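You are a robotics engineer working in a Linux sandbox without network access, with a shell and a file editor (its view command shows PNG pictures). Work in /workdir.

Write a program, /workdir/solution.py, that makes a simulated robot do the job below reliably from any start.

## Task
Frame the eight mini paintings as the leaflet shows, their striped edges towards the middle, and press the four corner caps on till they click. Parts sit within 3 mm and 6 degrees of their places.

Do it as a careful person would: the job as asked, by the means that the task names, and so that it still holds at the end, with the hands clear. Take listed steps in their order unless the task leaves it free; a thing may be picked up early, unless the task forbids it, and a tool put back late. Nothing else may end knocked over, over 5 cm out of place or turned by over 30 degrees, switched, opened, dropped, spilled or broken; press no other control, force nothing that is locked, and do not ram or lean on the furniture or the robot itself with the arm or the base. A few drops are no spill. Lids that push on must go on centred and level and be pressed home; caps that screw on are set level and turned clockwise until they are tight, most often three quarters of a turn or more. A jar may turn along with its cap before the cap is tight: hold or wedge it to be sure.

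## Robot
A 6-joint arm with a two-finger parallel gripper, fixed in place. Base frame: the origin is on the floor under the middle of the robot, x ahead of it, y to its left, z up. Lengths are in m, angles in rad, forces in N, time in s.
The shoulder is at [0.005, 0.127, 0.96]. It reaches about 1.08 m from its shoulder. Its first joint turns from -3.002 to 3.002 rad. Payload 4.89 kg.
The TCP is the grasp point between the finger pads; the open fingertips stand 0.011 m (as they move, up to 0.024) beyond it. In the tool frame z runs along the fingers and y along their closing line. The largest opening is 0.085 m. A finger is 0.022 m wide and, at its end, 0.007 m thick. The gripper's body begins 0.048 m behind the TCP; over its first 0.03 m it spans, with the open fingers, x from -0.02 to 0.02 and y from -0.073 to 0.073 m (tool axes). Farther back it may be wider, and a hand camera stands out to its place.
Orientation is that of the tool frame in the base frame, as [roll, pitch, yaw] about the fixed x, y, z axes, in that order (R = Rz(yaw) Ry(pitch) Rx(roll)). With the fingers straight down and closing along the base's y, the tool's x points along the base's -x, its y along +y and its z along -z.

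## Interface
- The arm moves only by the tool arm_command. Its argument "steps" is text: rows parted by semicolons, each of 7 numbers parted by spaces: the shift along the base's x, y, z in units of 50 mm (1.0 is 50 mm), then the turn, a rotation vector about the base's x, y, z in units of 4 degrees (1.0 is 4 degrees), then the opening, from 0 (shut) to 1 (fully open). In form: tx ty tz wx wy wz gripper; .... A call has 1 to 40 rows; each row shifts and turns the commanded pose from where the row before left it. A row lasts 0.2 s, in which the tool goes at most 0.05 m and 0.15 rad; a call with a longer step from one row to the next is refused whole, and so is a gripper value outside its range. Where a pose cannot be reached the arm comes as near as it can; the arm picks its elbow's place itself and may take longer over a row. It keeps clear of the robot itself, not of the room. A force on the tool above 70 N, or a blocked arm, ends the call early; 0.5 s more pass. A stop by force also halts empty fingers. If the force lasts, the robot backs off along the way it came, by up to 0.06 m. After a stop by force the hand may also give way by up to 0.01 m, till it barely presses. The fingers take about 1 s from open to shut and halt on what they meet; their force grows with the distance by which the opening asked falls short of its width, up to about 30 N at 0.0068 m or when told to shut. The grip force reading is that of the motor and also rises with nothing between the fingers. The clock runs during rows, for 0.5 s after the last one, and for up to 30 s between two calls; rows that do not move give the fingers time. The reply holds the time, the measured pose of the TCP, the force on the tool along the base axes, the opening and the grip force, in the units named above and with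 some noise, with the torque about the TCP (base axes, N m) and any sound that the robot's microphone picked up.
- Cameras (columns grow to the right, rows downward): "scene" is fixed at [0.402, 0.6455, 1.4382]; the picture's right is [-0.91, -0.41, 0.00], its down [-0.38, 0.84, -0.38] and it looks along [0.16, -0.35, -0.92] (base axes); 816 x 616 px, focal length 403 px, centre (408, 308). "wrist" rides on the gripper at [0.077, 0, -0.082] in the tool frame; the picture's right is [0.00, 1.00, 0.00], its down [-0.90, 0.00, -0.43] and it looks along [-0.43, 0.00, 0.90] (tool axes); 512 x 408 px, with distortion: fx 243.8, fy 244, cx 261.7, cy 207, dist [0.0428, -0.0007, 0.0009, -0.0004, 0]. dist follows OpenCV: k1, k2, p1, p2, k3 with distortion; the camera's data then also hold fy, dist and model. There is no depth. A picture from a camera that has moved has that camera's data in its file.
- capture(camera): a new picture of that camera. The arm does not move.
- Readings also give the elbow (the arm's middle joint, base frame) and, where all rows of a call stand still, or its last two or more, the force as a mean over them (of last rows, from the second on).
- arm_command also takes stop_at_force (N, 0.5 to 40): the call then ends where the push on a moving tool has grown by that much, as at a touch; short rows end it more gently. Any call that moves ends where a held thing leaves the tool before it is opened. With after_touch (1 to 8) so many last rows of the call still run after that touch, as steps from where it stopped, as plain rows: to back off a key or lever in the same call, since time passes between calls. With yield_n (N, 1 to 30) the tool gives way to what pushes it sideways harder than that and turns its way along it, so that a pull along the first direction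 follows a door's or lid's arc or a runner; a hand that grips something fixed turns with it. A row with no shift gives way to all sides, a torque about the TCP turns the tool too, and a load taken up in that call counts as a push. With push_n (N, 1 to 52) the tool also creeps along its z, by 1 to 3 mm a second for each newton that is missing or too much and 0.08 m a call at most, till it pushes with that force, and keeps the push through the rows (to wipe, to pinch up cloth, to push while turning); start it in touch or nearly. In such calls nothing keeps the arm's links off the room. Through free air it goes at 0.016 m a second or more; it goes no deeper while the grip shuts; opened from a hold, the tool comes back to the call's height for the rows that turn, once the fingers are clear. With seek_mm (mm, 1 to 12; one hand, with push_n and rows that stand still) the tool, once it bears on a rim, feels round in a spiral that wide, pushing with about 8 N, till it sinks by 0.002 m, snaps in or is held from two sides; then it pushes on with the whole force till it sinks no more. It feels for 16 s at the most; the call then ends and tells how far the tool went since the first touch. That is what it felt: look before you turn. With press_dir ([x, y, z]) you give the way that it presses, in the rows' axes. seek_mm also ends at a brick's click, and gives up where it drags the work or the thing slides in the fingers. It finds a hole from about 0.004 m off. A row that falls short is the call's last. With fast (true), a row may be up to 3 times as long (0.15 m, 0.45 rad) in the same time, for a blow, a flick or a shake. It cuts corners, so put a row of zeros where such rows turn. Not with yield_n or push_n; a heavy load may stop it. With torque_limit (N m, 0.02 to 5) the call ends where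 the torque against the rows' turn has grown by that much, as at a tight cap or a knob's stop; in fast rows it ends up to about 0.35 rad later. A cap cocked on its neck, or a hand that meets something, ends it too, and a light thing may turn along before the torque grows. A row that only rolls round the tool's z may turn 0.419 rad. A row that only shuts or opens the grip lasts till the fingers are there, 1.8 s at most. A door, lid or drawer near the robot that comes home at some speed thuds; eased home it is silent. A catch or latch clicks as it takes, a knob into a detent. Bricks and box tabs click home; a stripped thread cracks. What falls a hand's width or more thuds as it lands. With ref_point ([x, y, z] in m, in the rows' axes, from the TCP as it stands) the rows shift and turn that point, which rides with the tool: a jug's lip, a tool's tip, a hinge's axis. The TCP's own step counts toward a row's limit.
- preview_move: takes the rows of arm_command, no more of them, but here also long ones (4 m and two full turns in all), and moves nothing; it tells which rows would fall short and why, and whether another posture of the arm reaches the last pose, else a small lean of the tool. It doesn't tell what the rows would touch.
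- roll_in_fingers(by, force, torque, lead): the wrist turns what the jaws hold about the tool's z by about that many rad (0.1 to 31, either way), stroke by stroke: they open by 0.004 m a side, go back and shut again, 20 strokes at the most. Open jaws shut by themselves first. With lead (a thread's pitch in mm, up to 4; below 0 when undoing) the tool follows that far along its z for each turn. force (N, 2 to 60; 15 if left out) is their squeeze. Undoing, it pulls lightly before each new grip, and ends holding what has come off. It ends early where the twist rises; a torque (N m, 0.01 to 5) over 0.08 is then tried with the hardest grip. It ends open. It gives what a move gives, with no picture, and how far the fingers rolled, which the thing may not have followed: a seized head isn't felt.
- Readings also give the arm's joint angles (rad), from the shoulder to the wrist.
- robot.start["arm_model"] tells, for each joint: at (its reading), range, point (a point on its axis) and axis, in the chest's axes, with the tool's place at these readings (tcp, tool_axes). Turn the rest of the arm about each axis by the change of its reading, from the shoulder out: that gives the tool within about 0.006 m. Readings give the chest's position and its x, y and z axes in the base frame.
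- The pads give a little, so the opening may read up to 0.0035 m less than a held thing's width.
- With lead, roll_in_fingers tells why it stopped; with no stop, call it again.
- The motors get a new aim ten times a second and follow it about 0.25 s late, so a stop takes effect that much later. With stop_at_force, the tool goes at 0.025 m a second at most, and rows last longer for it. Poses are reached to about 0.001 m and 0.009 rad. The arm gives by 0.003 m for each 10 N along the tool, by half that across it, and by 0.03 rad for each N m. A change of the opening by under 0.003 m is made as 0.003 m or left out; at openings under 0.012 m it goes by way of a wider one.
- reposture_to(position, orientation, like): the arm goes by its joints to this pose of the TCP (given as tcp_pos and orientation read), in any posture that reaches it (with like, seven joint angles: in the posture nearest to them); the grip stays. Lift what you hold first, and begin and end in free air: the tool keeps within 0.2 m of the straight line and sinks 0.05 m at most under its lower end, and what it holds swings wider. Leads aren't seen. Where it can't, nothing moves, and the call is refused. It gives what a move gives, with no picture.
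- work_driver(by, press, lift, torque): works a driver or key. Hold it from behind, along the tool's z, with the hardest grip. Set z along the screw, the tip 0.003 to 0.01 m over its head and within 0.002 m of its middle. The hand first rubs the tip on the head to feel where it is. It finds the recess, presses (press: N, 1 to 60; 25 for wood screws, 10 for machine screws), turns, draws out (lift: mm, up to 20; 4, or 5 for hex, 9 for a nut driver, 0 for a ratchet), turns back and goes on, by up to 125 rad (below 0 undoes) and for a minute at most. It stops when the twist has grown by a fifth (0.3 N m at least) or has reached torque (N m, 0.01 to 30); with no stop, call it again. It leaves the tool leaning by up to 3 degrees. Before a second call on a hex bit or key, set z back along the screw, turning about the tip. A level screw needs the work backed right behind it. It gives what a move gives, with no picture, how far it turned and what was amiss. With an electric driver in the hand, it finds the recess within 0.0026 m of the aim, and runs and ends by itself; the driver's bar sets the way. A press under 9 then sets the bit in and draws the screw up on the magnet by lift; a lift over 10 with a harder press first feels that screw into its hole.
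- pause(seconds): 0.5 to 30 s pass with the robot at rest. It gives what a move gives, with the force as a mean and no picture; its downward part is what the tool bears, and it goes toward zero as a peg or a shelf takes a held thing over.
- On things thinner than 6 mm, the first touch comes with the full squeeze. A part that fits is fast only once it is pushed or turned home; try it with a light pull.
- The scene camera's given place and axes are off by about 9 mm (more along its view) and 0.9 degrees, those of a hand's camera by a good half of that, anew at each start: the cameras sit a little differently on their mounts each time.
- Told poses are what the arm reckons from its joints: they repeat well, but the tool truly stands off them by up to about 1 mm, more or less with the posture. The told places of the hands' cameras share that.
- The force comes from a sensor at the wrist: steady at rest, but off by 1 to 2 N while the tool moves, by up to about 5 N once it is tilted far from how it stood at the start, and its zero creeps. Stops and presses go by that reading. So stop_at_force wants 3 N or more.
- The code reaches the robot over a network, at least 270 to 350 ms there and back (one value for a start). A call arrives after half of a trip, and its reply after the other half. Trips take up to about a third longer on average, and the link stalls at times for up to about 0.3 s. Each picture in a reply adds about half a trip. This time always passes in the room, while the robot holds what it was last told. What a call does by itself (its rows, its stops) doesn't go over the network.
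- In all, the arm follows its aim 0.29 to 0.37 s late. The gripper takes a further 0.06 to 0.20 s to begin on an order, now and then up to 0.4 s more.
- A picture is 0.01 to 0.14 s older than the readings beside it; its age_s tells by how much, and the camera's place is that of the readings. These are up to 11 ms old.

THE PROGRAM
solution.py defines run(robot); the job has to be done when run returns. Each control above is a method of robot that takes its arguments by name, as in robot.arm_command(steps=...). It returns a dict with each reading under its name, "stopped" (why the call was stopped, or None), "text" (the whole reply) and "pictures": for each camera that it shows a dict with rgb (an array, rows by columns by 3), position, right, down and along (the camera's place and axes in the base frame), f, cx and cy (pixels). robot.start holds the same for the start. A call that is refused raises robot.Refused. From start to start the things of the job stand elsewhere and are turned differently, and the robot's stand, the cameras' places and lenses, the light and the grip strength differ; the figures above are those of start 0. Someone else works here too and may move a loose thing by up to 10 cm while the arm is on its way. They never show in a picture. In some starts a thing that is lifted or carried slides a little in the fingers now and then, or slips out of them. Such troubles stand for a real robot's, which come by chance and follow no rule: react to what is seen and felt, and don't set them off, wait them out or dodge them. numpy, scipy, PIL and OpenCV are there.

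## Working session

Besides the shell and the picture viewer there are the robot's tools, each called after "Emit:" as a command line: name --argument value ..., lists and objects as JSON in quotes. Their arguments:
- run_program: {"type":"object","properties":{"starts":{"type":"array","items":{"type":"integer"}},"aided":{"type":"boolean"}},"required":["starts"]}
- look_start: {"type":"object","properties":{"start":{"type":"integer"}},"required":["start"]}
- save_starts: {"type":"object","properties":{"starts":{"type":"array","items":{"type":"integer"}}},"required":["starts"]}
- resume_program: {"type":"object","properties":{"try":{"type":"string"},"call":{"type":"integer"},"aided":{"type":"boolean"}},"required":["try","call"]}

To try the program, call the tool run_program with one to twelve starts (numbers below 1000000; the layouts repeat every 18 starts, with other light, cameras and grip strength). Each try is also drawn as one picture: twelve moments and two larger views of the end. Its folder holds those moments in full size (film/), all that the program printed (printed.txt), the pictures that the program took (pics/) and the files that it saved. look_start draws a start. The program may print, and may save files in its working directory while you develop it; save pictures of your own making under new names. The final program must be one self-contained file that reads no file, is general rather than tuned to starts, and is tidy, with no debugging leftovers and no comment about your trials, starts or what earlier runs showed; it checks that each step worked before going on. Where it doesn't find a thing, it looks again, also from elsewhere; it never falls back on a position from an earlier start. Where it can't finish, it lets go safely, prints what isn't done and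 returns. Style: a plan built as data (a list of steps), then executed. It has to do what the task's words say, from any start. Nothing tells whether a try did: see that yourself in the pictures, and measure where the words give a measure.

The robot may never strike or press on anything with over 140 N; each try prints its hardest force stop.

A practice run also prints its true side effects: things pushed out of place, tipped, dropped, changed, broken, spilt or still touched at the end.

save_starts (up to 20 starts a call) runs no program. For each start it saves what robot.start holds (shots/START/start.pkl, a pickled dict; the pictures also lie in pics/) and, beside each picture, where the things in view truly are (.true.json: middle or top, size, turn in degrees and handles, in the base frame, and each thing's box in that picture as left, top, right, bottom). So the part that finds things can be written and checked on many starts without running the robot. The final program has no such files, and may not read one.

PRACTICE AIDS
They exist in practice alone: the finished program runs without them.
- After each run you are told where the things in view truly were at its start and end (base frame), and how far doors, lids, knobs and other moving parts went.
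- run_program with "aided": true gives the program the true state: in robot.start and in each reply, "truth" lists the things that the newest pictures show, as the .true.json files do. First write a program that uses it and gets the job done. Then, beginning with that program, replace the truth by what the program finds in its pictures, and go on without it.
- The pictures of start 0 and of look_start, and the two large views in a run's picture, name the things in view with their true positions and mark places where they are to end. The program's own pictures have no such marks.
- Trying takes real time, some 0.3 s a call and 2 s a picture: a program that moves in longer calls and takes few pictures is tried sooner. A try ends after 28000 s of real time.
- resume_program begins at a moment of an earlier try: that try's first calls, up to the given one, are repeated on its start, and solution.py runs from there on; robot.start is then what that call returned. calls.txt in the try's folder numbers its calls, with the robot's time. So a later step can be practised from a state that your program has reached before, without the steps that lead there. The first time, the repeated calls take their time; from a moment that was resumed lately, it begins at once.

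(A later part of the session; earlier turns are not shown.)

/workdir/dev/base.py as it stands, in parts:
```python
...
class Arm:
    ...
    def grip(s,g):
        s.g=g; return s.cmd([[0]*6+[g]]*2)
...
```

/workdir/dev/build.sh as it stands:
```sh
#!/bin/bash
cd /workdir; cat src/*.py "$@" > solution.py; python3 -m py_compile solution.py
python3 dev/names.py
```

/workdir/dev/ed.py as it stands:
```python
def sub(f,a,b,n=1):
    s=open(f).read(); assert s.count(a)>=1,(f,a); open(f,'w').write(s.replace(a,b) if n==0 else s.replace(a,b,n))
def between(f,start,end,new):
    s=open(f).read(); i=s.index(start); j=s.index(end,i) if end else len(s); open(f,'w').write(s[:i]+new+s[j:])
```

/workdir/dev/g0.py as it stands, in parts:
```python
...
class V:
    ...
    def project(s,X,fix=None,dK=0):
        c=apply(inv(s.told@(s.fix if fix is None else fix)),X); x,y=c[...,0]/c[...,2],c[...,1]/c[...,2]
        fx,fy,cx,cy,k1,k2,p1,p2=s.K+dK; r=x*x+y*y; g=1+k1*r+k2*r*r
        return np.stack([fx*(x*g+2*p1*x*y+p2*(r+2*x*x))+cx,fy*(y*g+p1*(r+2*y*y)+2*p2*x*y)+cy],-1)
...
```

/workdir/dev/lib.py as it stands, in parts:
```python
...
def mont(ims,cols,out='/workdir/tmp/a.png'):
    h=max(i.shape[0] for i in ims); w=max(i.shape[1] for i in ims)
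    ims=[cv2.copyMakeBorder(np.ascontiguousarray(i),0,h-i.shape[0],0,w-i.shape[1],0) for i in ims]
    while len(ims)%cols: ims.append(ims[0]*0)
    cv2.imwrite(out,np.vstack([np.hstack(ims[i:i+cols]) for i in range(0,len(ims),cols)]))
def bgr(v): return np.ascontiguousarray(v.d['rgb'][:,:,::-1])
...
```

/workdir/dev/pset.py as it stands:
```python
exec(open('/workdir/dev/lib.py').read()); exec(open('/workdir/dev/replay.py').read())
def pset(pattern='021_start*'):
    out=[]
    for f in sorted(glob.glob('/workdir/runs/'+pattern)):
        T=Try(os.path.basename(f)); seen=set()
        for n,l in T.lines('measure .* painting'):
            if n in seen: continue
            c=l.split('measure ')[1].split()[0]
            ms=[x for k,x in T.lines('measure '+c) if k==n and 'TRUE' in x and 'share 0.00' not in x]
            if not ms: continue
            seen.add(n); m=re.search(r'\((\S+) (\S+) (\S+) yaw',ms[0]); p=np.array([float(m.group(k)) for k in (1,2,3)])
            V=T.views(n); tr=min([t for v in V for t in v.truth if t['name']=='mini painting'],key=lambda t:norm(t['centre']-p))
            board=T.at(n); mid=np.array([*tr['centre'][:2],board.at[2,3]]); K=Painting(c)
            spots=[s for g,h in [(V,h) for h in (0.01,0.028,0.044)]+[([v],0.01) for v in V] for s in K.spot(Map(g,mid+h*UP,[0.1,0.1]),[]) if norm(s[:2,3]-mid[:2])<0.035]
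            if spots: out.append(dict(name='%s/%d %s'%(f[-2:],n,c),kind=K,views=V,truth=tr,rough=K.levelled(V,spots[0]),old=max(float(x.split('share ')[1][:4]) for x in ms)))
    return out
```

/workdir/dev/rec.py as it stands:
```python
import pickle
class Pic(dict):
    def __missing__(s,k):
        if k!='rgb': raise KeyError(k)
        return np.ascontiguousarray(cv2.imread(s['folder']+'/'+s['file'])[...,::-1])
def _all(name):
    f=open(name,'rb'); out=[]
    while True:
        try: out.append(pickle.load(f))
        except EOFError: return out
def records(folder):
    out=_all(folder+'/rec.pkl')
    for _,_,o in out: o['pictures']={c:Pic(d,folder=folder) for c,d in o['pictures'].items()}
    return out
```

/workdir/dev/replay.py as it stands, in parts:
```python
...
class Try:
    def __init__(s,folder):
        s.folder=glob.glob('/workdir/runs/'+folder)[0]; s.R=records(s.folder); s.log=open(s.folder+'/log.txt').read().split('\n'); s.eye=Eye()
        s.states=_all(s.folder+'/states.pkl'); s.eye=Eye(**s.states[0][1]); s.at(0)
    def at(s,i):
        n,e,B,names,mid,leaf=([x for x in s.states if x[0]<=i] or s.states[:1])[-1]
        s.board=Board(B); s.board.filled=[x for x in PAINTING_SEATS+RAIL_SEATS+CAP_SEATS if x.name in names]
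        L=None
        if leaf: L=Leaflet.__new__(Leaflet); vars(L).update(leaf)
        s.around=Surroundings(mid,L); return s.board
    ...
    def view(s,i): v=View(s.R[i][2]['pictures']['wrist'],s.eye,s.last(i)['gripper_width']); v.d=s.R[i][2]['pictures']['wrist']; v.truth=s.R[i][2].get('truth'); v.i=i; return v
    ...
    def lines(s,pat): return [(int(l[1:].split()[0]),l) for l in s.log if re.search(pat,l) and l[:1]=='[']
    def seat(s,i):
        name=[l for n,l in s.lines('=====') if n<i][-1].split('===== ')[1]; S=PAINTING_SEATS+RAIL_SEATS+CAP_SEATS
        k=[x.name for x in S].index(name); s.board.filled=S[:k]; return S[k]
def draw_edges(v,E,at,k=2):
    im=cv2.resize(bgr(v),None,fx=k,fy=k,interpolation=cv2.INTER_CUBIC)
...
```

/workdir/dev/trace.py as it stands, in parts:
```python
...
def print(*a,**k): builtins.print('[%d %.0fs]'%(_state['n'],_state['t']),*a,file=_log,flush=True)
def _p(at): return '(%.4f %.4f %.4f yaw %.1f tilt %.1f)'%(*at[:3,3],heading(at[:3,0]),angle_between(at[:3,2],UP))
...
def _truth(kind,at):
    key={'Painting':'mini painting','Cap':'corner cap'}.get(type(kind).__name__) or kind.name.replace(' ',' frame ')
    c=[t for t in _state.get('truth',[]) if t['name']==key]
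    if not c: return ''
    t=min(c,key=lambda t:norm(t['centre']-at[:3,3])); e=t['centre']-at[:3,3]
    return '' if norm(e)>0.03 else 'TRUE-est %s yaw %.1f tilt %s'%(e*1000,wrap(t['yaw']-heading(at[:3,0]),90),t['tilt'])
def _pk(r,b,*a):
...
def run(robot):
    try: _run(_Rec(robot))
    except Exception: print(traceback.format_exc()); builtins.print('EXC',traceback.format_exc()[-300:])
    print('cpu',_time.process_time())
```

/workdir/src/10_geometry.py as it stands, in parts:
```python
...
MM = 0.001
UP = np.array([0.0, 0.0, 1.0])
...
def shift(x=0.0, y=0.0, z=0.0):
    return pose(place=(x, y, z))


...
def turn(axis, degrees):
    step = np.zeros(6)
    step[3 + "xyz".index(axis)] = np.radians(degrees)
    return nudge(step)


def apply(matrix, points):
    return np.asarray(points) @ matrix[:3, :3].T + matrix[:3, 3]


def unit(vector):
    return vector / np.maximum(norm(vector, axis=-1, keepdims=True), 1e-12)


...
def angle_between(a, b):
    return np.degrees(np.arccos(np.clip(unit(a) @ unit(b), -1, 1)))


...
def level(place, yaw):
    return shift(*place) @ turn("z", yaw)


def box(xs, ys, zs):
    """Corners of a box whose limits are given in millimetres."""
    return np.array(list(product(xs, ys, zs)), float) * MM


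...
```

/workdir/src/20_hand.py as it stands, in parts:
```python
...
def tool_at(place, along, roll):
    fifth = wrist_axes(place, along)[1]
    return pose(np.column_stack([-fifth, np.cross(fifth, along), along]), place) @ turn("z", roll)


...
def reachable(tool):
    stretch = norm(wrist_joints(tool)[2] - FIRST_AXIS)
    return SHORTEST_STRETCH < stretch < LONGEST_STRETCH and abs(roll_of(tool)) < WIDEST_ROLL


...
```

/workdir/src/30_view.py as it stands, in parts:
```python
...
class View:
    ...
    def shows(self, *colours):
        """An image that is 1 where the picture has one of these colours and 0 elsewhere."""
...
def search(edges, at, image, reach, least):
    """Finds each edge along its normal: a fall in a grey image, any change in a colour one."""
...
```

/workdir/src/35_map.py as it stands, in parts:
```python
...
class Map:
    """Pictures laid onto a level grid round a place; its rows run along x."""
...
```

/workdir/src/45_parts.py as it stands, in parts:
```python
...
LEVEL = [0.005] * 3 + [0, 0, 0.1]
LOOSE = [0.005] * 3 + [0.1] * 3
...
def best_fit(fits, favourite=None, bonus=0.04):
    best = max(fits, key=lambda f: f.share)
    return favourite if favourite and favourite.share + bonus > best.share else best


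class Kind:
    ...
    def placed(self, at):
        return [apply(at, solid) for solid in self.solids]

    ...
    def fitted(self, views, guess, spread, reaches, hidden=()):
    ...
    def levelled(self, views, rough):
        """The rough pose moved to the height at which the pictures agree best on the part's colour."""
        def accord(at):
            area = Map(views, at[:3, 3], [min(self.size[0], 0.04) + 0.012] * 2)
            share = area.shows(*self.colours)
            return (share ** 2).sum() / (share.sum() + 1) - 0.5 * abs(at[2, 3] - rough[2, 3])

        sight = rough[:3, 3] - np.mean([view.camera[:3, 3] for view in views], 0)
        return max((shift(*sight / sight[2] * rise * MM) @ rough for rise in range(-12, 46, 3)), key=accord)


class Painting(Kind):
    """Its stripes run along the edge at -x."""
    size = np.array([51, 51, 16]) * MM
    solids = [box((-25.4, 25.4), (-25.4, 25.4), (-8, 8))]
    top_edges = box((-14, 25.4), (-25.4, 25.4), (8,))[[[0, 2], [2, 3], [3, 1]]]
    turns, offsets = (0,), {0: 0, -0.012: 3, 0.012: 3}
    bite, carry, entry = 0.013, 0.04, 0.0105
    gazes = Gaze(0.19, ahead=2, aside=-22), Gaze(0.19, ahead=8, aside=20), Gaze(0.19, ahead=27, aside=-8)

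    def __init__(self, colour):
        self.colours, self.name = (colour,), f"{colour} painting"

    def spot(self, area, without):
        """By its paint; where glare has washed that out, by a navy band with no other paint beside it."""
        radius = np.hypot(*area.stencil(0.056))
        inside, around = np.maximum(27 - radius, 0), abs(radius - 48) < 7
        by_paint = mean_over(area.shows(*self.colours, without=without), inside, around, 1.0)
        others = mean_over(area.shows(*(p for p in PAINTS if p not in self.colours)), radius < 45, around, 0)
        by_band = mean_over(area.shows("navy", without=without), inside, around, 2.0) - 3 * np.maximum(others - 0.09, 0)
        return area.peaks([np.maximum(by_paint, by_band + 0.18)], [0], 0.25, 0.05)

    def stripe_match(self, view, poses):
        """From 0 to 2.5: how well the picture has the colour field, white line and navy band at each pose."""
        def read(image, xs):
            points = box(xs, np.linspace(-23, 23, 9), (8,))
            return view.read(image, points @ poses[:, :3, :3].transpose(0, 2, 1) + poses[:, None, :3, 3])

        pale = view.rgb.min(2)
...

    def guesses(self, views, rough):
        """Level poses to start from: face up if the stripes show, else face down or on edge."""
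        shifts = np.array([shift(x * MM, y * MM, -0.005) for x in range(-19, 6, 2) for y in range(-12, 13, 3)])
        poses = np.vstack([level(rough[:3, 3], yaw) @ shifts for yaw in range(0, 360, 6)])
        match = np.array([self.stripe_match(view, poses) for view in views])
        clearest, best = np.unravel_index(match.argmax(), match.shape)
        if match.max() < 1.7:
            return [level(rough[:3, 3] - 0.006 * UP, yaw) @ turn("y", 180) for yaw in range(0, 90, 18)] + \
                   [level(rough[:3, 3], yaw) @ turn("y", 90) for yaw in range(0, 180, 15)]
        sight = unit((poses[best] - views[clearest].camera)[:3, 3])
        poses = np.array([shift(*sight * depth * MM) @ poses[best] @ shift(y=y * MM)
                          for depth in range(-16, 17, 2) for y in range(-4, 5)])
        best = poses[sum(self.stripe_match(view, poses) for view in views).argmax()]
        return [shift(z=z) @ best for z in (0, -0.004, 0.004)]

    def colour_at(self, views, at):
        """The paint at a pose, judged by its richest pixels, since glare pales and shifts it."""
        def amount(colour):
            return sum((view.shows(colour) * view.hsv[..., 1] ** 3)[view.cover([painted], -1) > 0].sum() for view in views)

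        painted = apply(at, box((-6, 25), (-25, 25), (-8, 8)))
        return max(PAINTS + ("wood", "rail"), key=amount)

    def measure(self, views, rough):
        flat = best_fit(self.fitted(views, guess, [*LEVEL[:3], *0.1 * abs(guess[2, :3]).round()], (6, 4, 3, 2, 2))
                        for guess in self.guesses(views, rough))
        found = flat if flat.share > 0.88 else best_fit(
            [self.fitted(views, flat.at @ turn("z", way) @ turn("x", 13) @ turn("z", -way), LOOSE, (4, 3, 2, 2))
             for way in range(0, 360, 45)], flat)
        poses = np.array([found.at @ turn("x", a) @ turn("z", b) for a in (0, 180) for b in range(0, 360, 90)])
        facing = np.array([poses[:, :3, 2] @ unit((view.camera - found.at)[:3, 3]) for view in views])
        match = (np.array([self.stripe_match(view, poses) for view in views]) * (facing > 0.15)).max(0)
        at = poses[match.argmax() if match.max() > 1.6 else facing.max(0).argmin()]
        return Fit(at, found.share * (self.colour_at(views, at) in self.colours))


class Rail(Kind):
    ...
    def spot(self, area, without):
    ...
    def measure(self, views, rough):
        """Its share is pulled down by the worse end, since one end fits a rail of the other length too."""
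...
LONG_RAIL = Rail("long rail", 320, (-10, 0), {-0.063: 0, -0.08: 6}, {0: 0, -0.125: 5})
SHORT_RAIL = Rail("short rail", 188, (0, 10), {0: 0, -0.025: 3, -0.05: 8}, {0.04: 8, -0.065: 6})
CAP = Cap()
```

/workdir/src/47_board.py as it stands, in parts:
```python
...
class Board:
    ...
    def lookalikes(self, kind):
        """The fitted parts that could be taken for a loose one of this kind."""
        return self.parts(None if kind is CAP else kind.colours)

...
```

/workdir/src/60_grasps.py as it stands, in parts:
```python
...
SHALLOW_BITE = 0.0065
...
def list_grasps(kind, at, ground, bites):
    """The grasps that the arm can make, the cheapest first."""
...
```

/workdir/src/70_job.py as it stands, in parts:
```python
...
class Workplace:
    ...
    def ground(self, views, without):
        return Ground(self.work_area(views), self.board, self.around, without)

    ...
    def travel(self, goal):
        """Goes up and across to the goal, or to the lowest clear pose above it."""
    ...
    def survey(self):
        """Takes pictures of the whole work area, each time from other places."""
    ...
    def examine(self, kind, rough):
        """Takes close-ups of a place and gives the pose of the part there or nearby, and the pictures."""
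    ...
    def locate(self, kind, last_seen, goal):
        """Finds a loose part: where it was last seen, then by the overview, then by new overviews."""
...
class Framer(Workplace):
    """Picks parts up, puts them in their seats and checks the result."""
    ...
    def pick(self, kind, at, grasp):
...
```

```bash
cd /workdir; cat > tmp/e.py <<'E'
exec(open('dev/ed.py').read())
f='src/45_parts.py'
sub(f,'''        return max((shift(*sight / sight[2] * rise * MM) @ rough for rise in range(-12, 46, 3)), key=accord)
''','''        return max((shift(*sight / sight[2] * rise * MM) @ rough for rise in range(-12, 46, 3)), key=accord)

    @cached_property
    def skin(self):
        """Evenly spread points on the faces of a box round the part, and their normals."""
        counts = np.ceil(self.size / 0.007).astype(int)
        cells = ((np.array(list(np.ndindex(*counts))) + 0.5) / counts - 0.5) * self.size
        normals = np.vstack([np.eye(3), -np.eye(3)])
        faces = [np.unique(cells * (1 - abs(normal)) + normal * self.size / 2, axis=0) for normal in normals]
        return np.vstack(faces), np.repeat(normals, [len(face) for face in faces], 0)

    def evidence(self, view, poses):
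        """For each pose and each point of the skin, how much the picture speaks for or against it."""
        return view.read(1.7 * view.shows(*self.colours) - np.float32(0.7) * view.clear, apply(poses, self.skin[0]))

    def by_silhouette(self, views, poses):
        """A random search from some poses for the ten whose visible faces best cover the part's colour."""
        def cover(tries):
            return sum((self.evidence(view, tries) * np.maximum(
                unit((inv(tries) @ view.camera)[:, :3, 3]) @ self.skin[1].T, 0)).sum(1) for view in views)

        chance, poses = np.random.default_rng(0), np.array(poses)
        spread = np.r_[[0.005] * 3, [0.01 / np.delete(self.size, axis).max() for axis in range(3)]]
        for count in np.geomspace(150, 10, 15).round().astype(int):
            steps = chance.normal(0, spread * (count / 150) ** 0.5, (max(600 // len(poses), 1), 6))
            tries = poses[:, None] @ np.array([np.eye(4), *map(nudge, steps)])
            covers = cover(tries.reshape(-1, 4, 4)).reshape(len(poses), -1)
            poses = tries[np.arange(len(poses)), covers.argmax(1)][np.argsort(-covers.max(1))[:count]]
        return poses
''')
sub(f,'''        def read(image, xs):
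            points = box(xs, np.linspace(-23, 23, 9), (8,))
            return view.read(image, points @ poses[:, :3, :3].transpose(0, 2, 1) + poses[:, None, :3, 3])
''','''        def read(image, xs):
            return view.read(image, apply(poses, box(xs, np.linspace(-23, 23, 9), (8,))))
''')
between(f,'    def guesses(self, views, rough):','    def colour_at','''    def evidence(self, view, poses):
        x, _, z = self.skin[0].T / MM
        bands = view.read(view.shows("navy"), apply(poses, self.skin[0])) * (x < -15)
        paint = super().evidence(view, poses)
        return np.where((z > 7) & (x < -8), bands - 0.6 * paint - 0.25, paint)

    def by_stripes(self, views, rough):
        """The level pose at which the pictures best show the stripes."""
        shifts = np.array([shift(x * MM, y * MM, -0.005) for x in range(-19, 24, 2) for y in range(-12, 13, 3)])
        poses = np.vstack([level(rough[:3, 3], yaw) @ shifts for yaw in range(0, 360, 6)])
        match = np.array([self.stripe_match(view, poses) for view in views])
        clearest, best = np.unravel_index(match.argmax(), match.shape)
        sight = unit((poses[best] - views[clearest].camera)[:3, 3])
        poses = np.array([shift(*sight * depth * MM) @ poses[best] @ shift(y=y * MM)
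                          for depth in range(-16, 17, 2) for y in range(-4, 5)])
        return poses[sum(self.stripe_match(view, poses) for view in views).argmax()]

''')
between(f,'''        flat = best_fit(self.fitted(views, guess, [*LEVEL[:3]''','''        poses = np.array([found.at @ turn("x", a)''','''        guess = self.by_stripes(views, rough)
        found = best_fit(self.fitted(views, shift(z=z) @ guess, LEVEL, (6, 4, 3, 2, 2)) for z in (0, -0.004, 0.004))
        if found.share < 0.88:
            tilted = [found.at @ turn("z", way) @ turn("x", 13) @ turn("z", -way) for way in range(0, 360, 45)]
            tumbled = self.by_silhouette(views, [
                level(rough[:3, 3], way) @ turn("y", tilt) @ turn("z", twist)
                for way, tilt, twist in product(range(0, 360, 40), (0, 20, 40, 90, 150, 180), range(0, 360, 30))])
            found = best_fit([self.fitted(views, at, LOOSE, (6, 4, 3, 2, 2)) for at in (*tilted, *tumbled)], found)
''')
sub('src/10_geometry.py','''def apply(matrix, points):
    return np.asarray(points) @ matrix[:3, :3].T + matrix[:3, 3]
''','''def apply(matrix, points):
    """The points moved by a pose, or by each of a stack of poses."""
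    places = matrix[:3, 3] if matrix.ndim == 2 else matrix[:, None, :3, 3]
    return np.asarray(points) @ matrix[..., :3, :3].swapaxes(-1, -2) + places
''')
E
python3 tmp/e.py
cat > tmp/p.py <<'E'
exec(open('/workdir/dev/pset.py').read())
S=pset(*sys.argv[1:]); T=0
for s in S:
    K,V=s['kind'],s['views']; t=time.time(); f=K.measure(V,s['rough']); tr=s['truth']; T+=time.time()-t
    e=norm(f.at[:3,3]-tr['centre'])*1000; dt=angle_between(f.at[:3,2],UP)-tr['tilt']
    if f.share<0.8 or e>2.5 or abs(dt)>3: print(s['name'],'old',s['old'],'tilt',tr['tilt'],'fit %.2f e %.1f dt %.1f'%(f.share,e,dt))
print(len(S),T/len(S))
E
python3 tmp/p.py
cat > dev/raildrop.py <<'E'

def _drops(s):
    g=np.random.default_rng(int(abs(s.arm.eye.fix[0,3])*1e5))
    for kind in (CAP,CAP,SHORT_RAIL,SHORT_RAIL,LONG_RAIL):
        things=[t for t in s.robot.start['truth'] if t['name']=='mini painting' and t['centre'][0]>s.board.at[0,3]]
        try: found=s.locate(kind,None,s.board.at)
        except Missing as e: print('Trying',e); continue
        for k in range(4):
            try:
                last,views=found; itself=kind.placed(last)
                gs=list_grasps(kind,last,s.ground(views,itself),(kind.bite,SHALLOW_BITE))
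                s.pick(kind,last,gs[0]); c=g.random()
                if c<0.3: place=apply(s.board.at,[g.uniform(0.07,0.12),g.uniform(-0.17,0.17),0])
                elif c<0.6: place=apply(s.board.at,[g.uniform(-0.0,0.09),g.choice([-1,1])*g.uniform(0.14,0.21),0])
                elif c<0.8 or not things: place=apply(s.board.at,[g.uniform(-0.02,0.08),g.uniform(-0.15,0.15),0])
                else: place=things[g.integers(len(things))]['centre']+g.uniform(-0.02,0.02,3)
                t=tool_at(np.array([*place[:2],0.75]),-UP,g.uniform(-90,90) if kind is not LONG_RAIL else g.uniform(-25,25)-80)
                if not reachable(t): t=tool_at(s.board.at[:3,3]+[0.1,0,0],-UP,0)
                s.travel(t); at=s.arm.held_at; s.arm.held=None; s.arm.grip(s.arm.width+0.006); s.arm.run([],4)
                print('DROPPED',kind.name,_p(at))
                found=s.examine(kind,at)
                if not found: print('Trying: NOT MEASURED'); break
            except (Trouble,IndexError) as e: print('Trying',e); break
        s.survey()
def build_plan(): return [('a',Framer.find_board,()),('b',Framer.find_leaflet,()),('c',Framer.survey,()),('d',_drops,())]
E
dev/build.sh dev/trace.py dev/raildrop.py
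```

```text
46/128 blue old 0.75 tilt 0 fit 0.75 e 1.4 dt 0.0
46/156 blue old 0.7 tilt 14 fit 0.71 e 2.4 dt 0.5
46/196 teal old 0.77 tilt 180 fit 0.79 e 1.1 dt -1.1
46/258 pink old 0.78 tilt 0 fit 0.78 e 1.3 dt 0.0
53 1.3901769080252018
unused ['ro', 'extra']
```

Emit:
run_program --starts '[46,48,37]' --aided true

```text
start 46: the program ran to its end; ended at 1187 s after 660 calls; force stops 0; side effects: none; picture: runs/022_start46/film.png
truly, at the start (base frame, m): backing board middle [0.492, 0.191, 0.772], turned 91.0 degrees; mini painting middle [0.592, -0.082, 0.757], turned -144.0 degrees; mini painting middle [0.528, 0.556, 0.757], turned -133.0 degrees; mini painting middle [0.631, 0.433, 0.757], turned 38.0 degrees; mini painting middle [0.572, -0.206, 0.757], turned 179.0 degrees; mini painting middle [0.766, -0.13, 0.754], turned 2.0 degrees; mini painting middle [0.441, 0.553, 0.757], turned -136.0 degrees; mini painting middle [0.435, -0.173, 0.757], turned 119.0 degrees; mini painting middle [0.447, 0.424, 0.757], turned -48.0 degrees; long frame rail middle [0.667, 0.165, 0.759], turned -90.0 degrees; short frame rail middle [0.693, 0.525, 0.759], turned 88.0 degrees; long frame rail middle [0.719, 0.165, 0.759], turned -90.0 degrees; short frame rail middle [0.69, -0.198, 0.759], turned -97.0 degrees; corner cap middle [0.744, 0.353, 0.756], turned -105.0 degrees; corner cap middle [0.624, 0.541, 0.756], turned -86.0 degrees; corner cap middle [0.438, -0.031, 0.756], turned 168.0 degrees
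truly, at the end (base frame, m): backing board middle [0.492, 0.191, 0.772], turned 91.0 degrees; mini painting middle [0.592, -0.082, 0.757], turned -144.0 degrees; mini painting middle [0.528, 0.556, 0.757], turned -133.0 degrees; mini painting middle [0.631, 0.433, 0.757], turned 38.0 degrees; mini painting middle [0.572, -0.206, 0.757], turned 179.0 degrees; mini painting middle [0.766, -0.131, 0.754], turned 2.0 degrees; mini painting middle [0.441, 0.553, 0.757], turned -136.0 degrees; mini painting middle [0.435, -0.173, 0.757], turned 119.0 degrees; mini painting middle [0.447, 0.424, 0.757], turned -48.0 degrees; long frame rail middle [0.631, 0.207, 0.759], turned -89.0 degrees; short frame rail middle [0.529, 0.386, 0.772], turned -64.0 degrees; long frame rail middle [0.593, 0.103, 0.802], turned -102.0 degrees; short frame rail middle [0.579, 0.072, 0.782], turned 7.0 degrees; corner cap middle [0.49, 0.234, 0.774], turned -172.0 degrees; corner cap middle [0.624, 0.541, 0.756], turned -86.0 degrees; corner cap middle [0.551, 0.148, 0.775], turned 28.0 degrees

start 48: the program ran to its end; ended at 1191 s after 600 calls; force stops 0; side effects: none; picture: runs/022_start48/film.png
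truly, at the start (base frame, m): backing board middle [0.633, 0.178, 0.772], turned -91.0 degrees; mini painting middle [0.567, -0.065, 0.757], turned -1.0 degrees; mini painting middle [0.645, 0.573, 0.757], turned 46.0 degrees; mini painting middle [0.564, 0.449, 0.757], turned 152.0 degrees; mini painting middle [0.591, -0.162, 0.757], turned -68.0 degrees; mini painting middle [0.652, -0.067, 0.757], turned 89.0 degrees; mini painting middle [0.759, 0.512, 0.757], turned -88.0 degrees; mini painting middle [0.756, -0.183, 0.757], turned -3.0 degrees; mini painting middle [0.542, 0.588, 0.755], turned 31.0 degrees; long frame rail middle [0.776, 0.26, 0.759], turned -95.0 degrees; short frame rail middle [0.845, 0.49, 0.759], turned 101.0 degrees; long frame rail middle [0.822, 0.174, 0.759], turned -91.0 degrees; short frame rail middle [0.805, -0.121, 0.759], turned -91.0 degrees; corner cap middle [0.499, 0.528, 0.747], turned 16.0 degrees; corner cap middle [0.652, 0.364, 0.756], turned -151.0 degrees; corner cap middle [0.859, -0.136, 0.747], turned 60.0 degrees
truly, at the end (base frame, m): backing board middle [0.631, 0.179, 0.772], turned -92.0 degrees; mini painting middle [0.566, -0.065, 0.757], turned -2.0 degrees; mini painting middle [0.645, 0.573, 0.757], turned 46.0 degrees; mini painting middle [0.564, 0.449, 0.757], turned 152.0 degrees; mini painting middle [0.593, -0.166, 0.757], turned -74.0 degrees; mini painting middle [0.652, -0.067, 0.757], turned 90.0 degrees; mini painting middle [0.759, 0.512, 0.757], turned -88.0 degrees; mini painting middle [0.765, -0.188, 0.757], turned -15.0 degrees; mini painting middle [0.542, 0.589, 0.755], turned 32.0 degrees; long frame rail middle [0.751, -0.031, 0.759], turned -103.0 degrees; short frame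 rail middle [0.845, 0.49, 0.759], turned 101.0 degrees; long frame rail middle [0.822, 0.174, 0.759], turned -91.0 degrees; short frame rail middle [0.696, -0.016, 0.771], turned -79.0 degrees; corner cap middle [0.499, 0.528, 0.747], turned 16.0 degrees; corner cap middle [0.778, -0.207, 0.772], turned -121.0 degrees; corner cap middle [0.859, -0.136, 0.747], turned 60.0 degrees

start 37: the program ran to its end; ended at 1133 s after 606 calls; force stops 0; side effects: none; picture: runs/022_start37/film.png
truly, at the start (base frame, m): backing board middle [0.63, 0.165, 0.772], turned -90.0 degrees; mini painting middle [0.563, -0.067, 0.757], turned -76.0 degrees; mini painting middle [0.648, 0.566, 0.757], turned 145.0 degrees; mini painting middle [0.514, 0.38, 0.756], turned 42.0 degrees; mini painting middle [0.669, -0.248, 0.756], turned -66.0 degrees; mini painting middle [0.638, -0.066, 0.757], turned -178.0 degrees; mini painting middle [0.545, 0.532, 0.757], turned -105.0 degrees; mini painting middle [0.515, -0.217, 0.756], turned 31.0 degrees; mini painting middle [0.606, 0.421, 0.757], turned 67.0 degrees; long frame rail middle [0.767, 0.165, 0.759], turned -90.0 degrees; short frame rail middle [0.81, 0.46, 0.759], turned -90.0 degrees; long frame rail middle [0.819, 0.165, 0.759], turned -90.0 degrees; short frame rail middle [0.87, -0.238, 0.753], turned -123.0 degrees; corner cap middle [0.692, 0.449, 0.756], turned 123.0 degrees; corner cap middle [0.757, 0.418, 0.756], turned -90.0 degrees; corner cap middle [0.786, -0.026, 0.756], turned 49.0 degrees
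truly, at the end (base frame, m): backing board middle [0.589, 0.228, 0.772], turned -91.0 degrees; mini painting middle [0.563, -0.067, 0.757], turned -76.0 degrees; mini painting middle [0.648, 0.567, 0.757], turned 145.0 degrees; mini painting middle [0.479, 0.408, 0.748], turned 40.0 degrees; mini painting middle [0.669, -0.248, 0.756], turned -67.0 degrees; mini painting middle [0.638, -0.067, 0.757], turned -178.0 degrees; mini painting middle [0.545, 0.532, 0.757], turned -105.0 degrees; mini painting middle [0.515, -0.217, 0.756], turned 31.0 degrees; mini painting middle [0.606, 0.421, 0.757], turned 67.0 degrees; long frame rail middle [0.623, 0.042, 0.777], turned -118.0 degrees; short frame rail middle [0.581, 0.141, 0.777], turned -91.0 degrees; long frame rail middle [0.819, 0.166, 0.759], turned -90.0 degrees; short frame rail middle [0.87, -0.238, 0.753], turned -123.0 degrees; corner cap middle [0.692, 0.449, 0.756], turned 123.0 degrees; corner cap middle [0.757, 0.418, 0.756], turned -90.0 degrees; corner cap middle [0.737, 0.065, 0.757], turned -151.0 degrees
```

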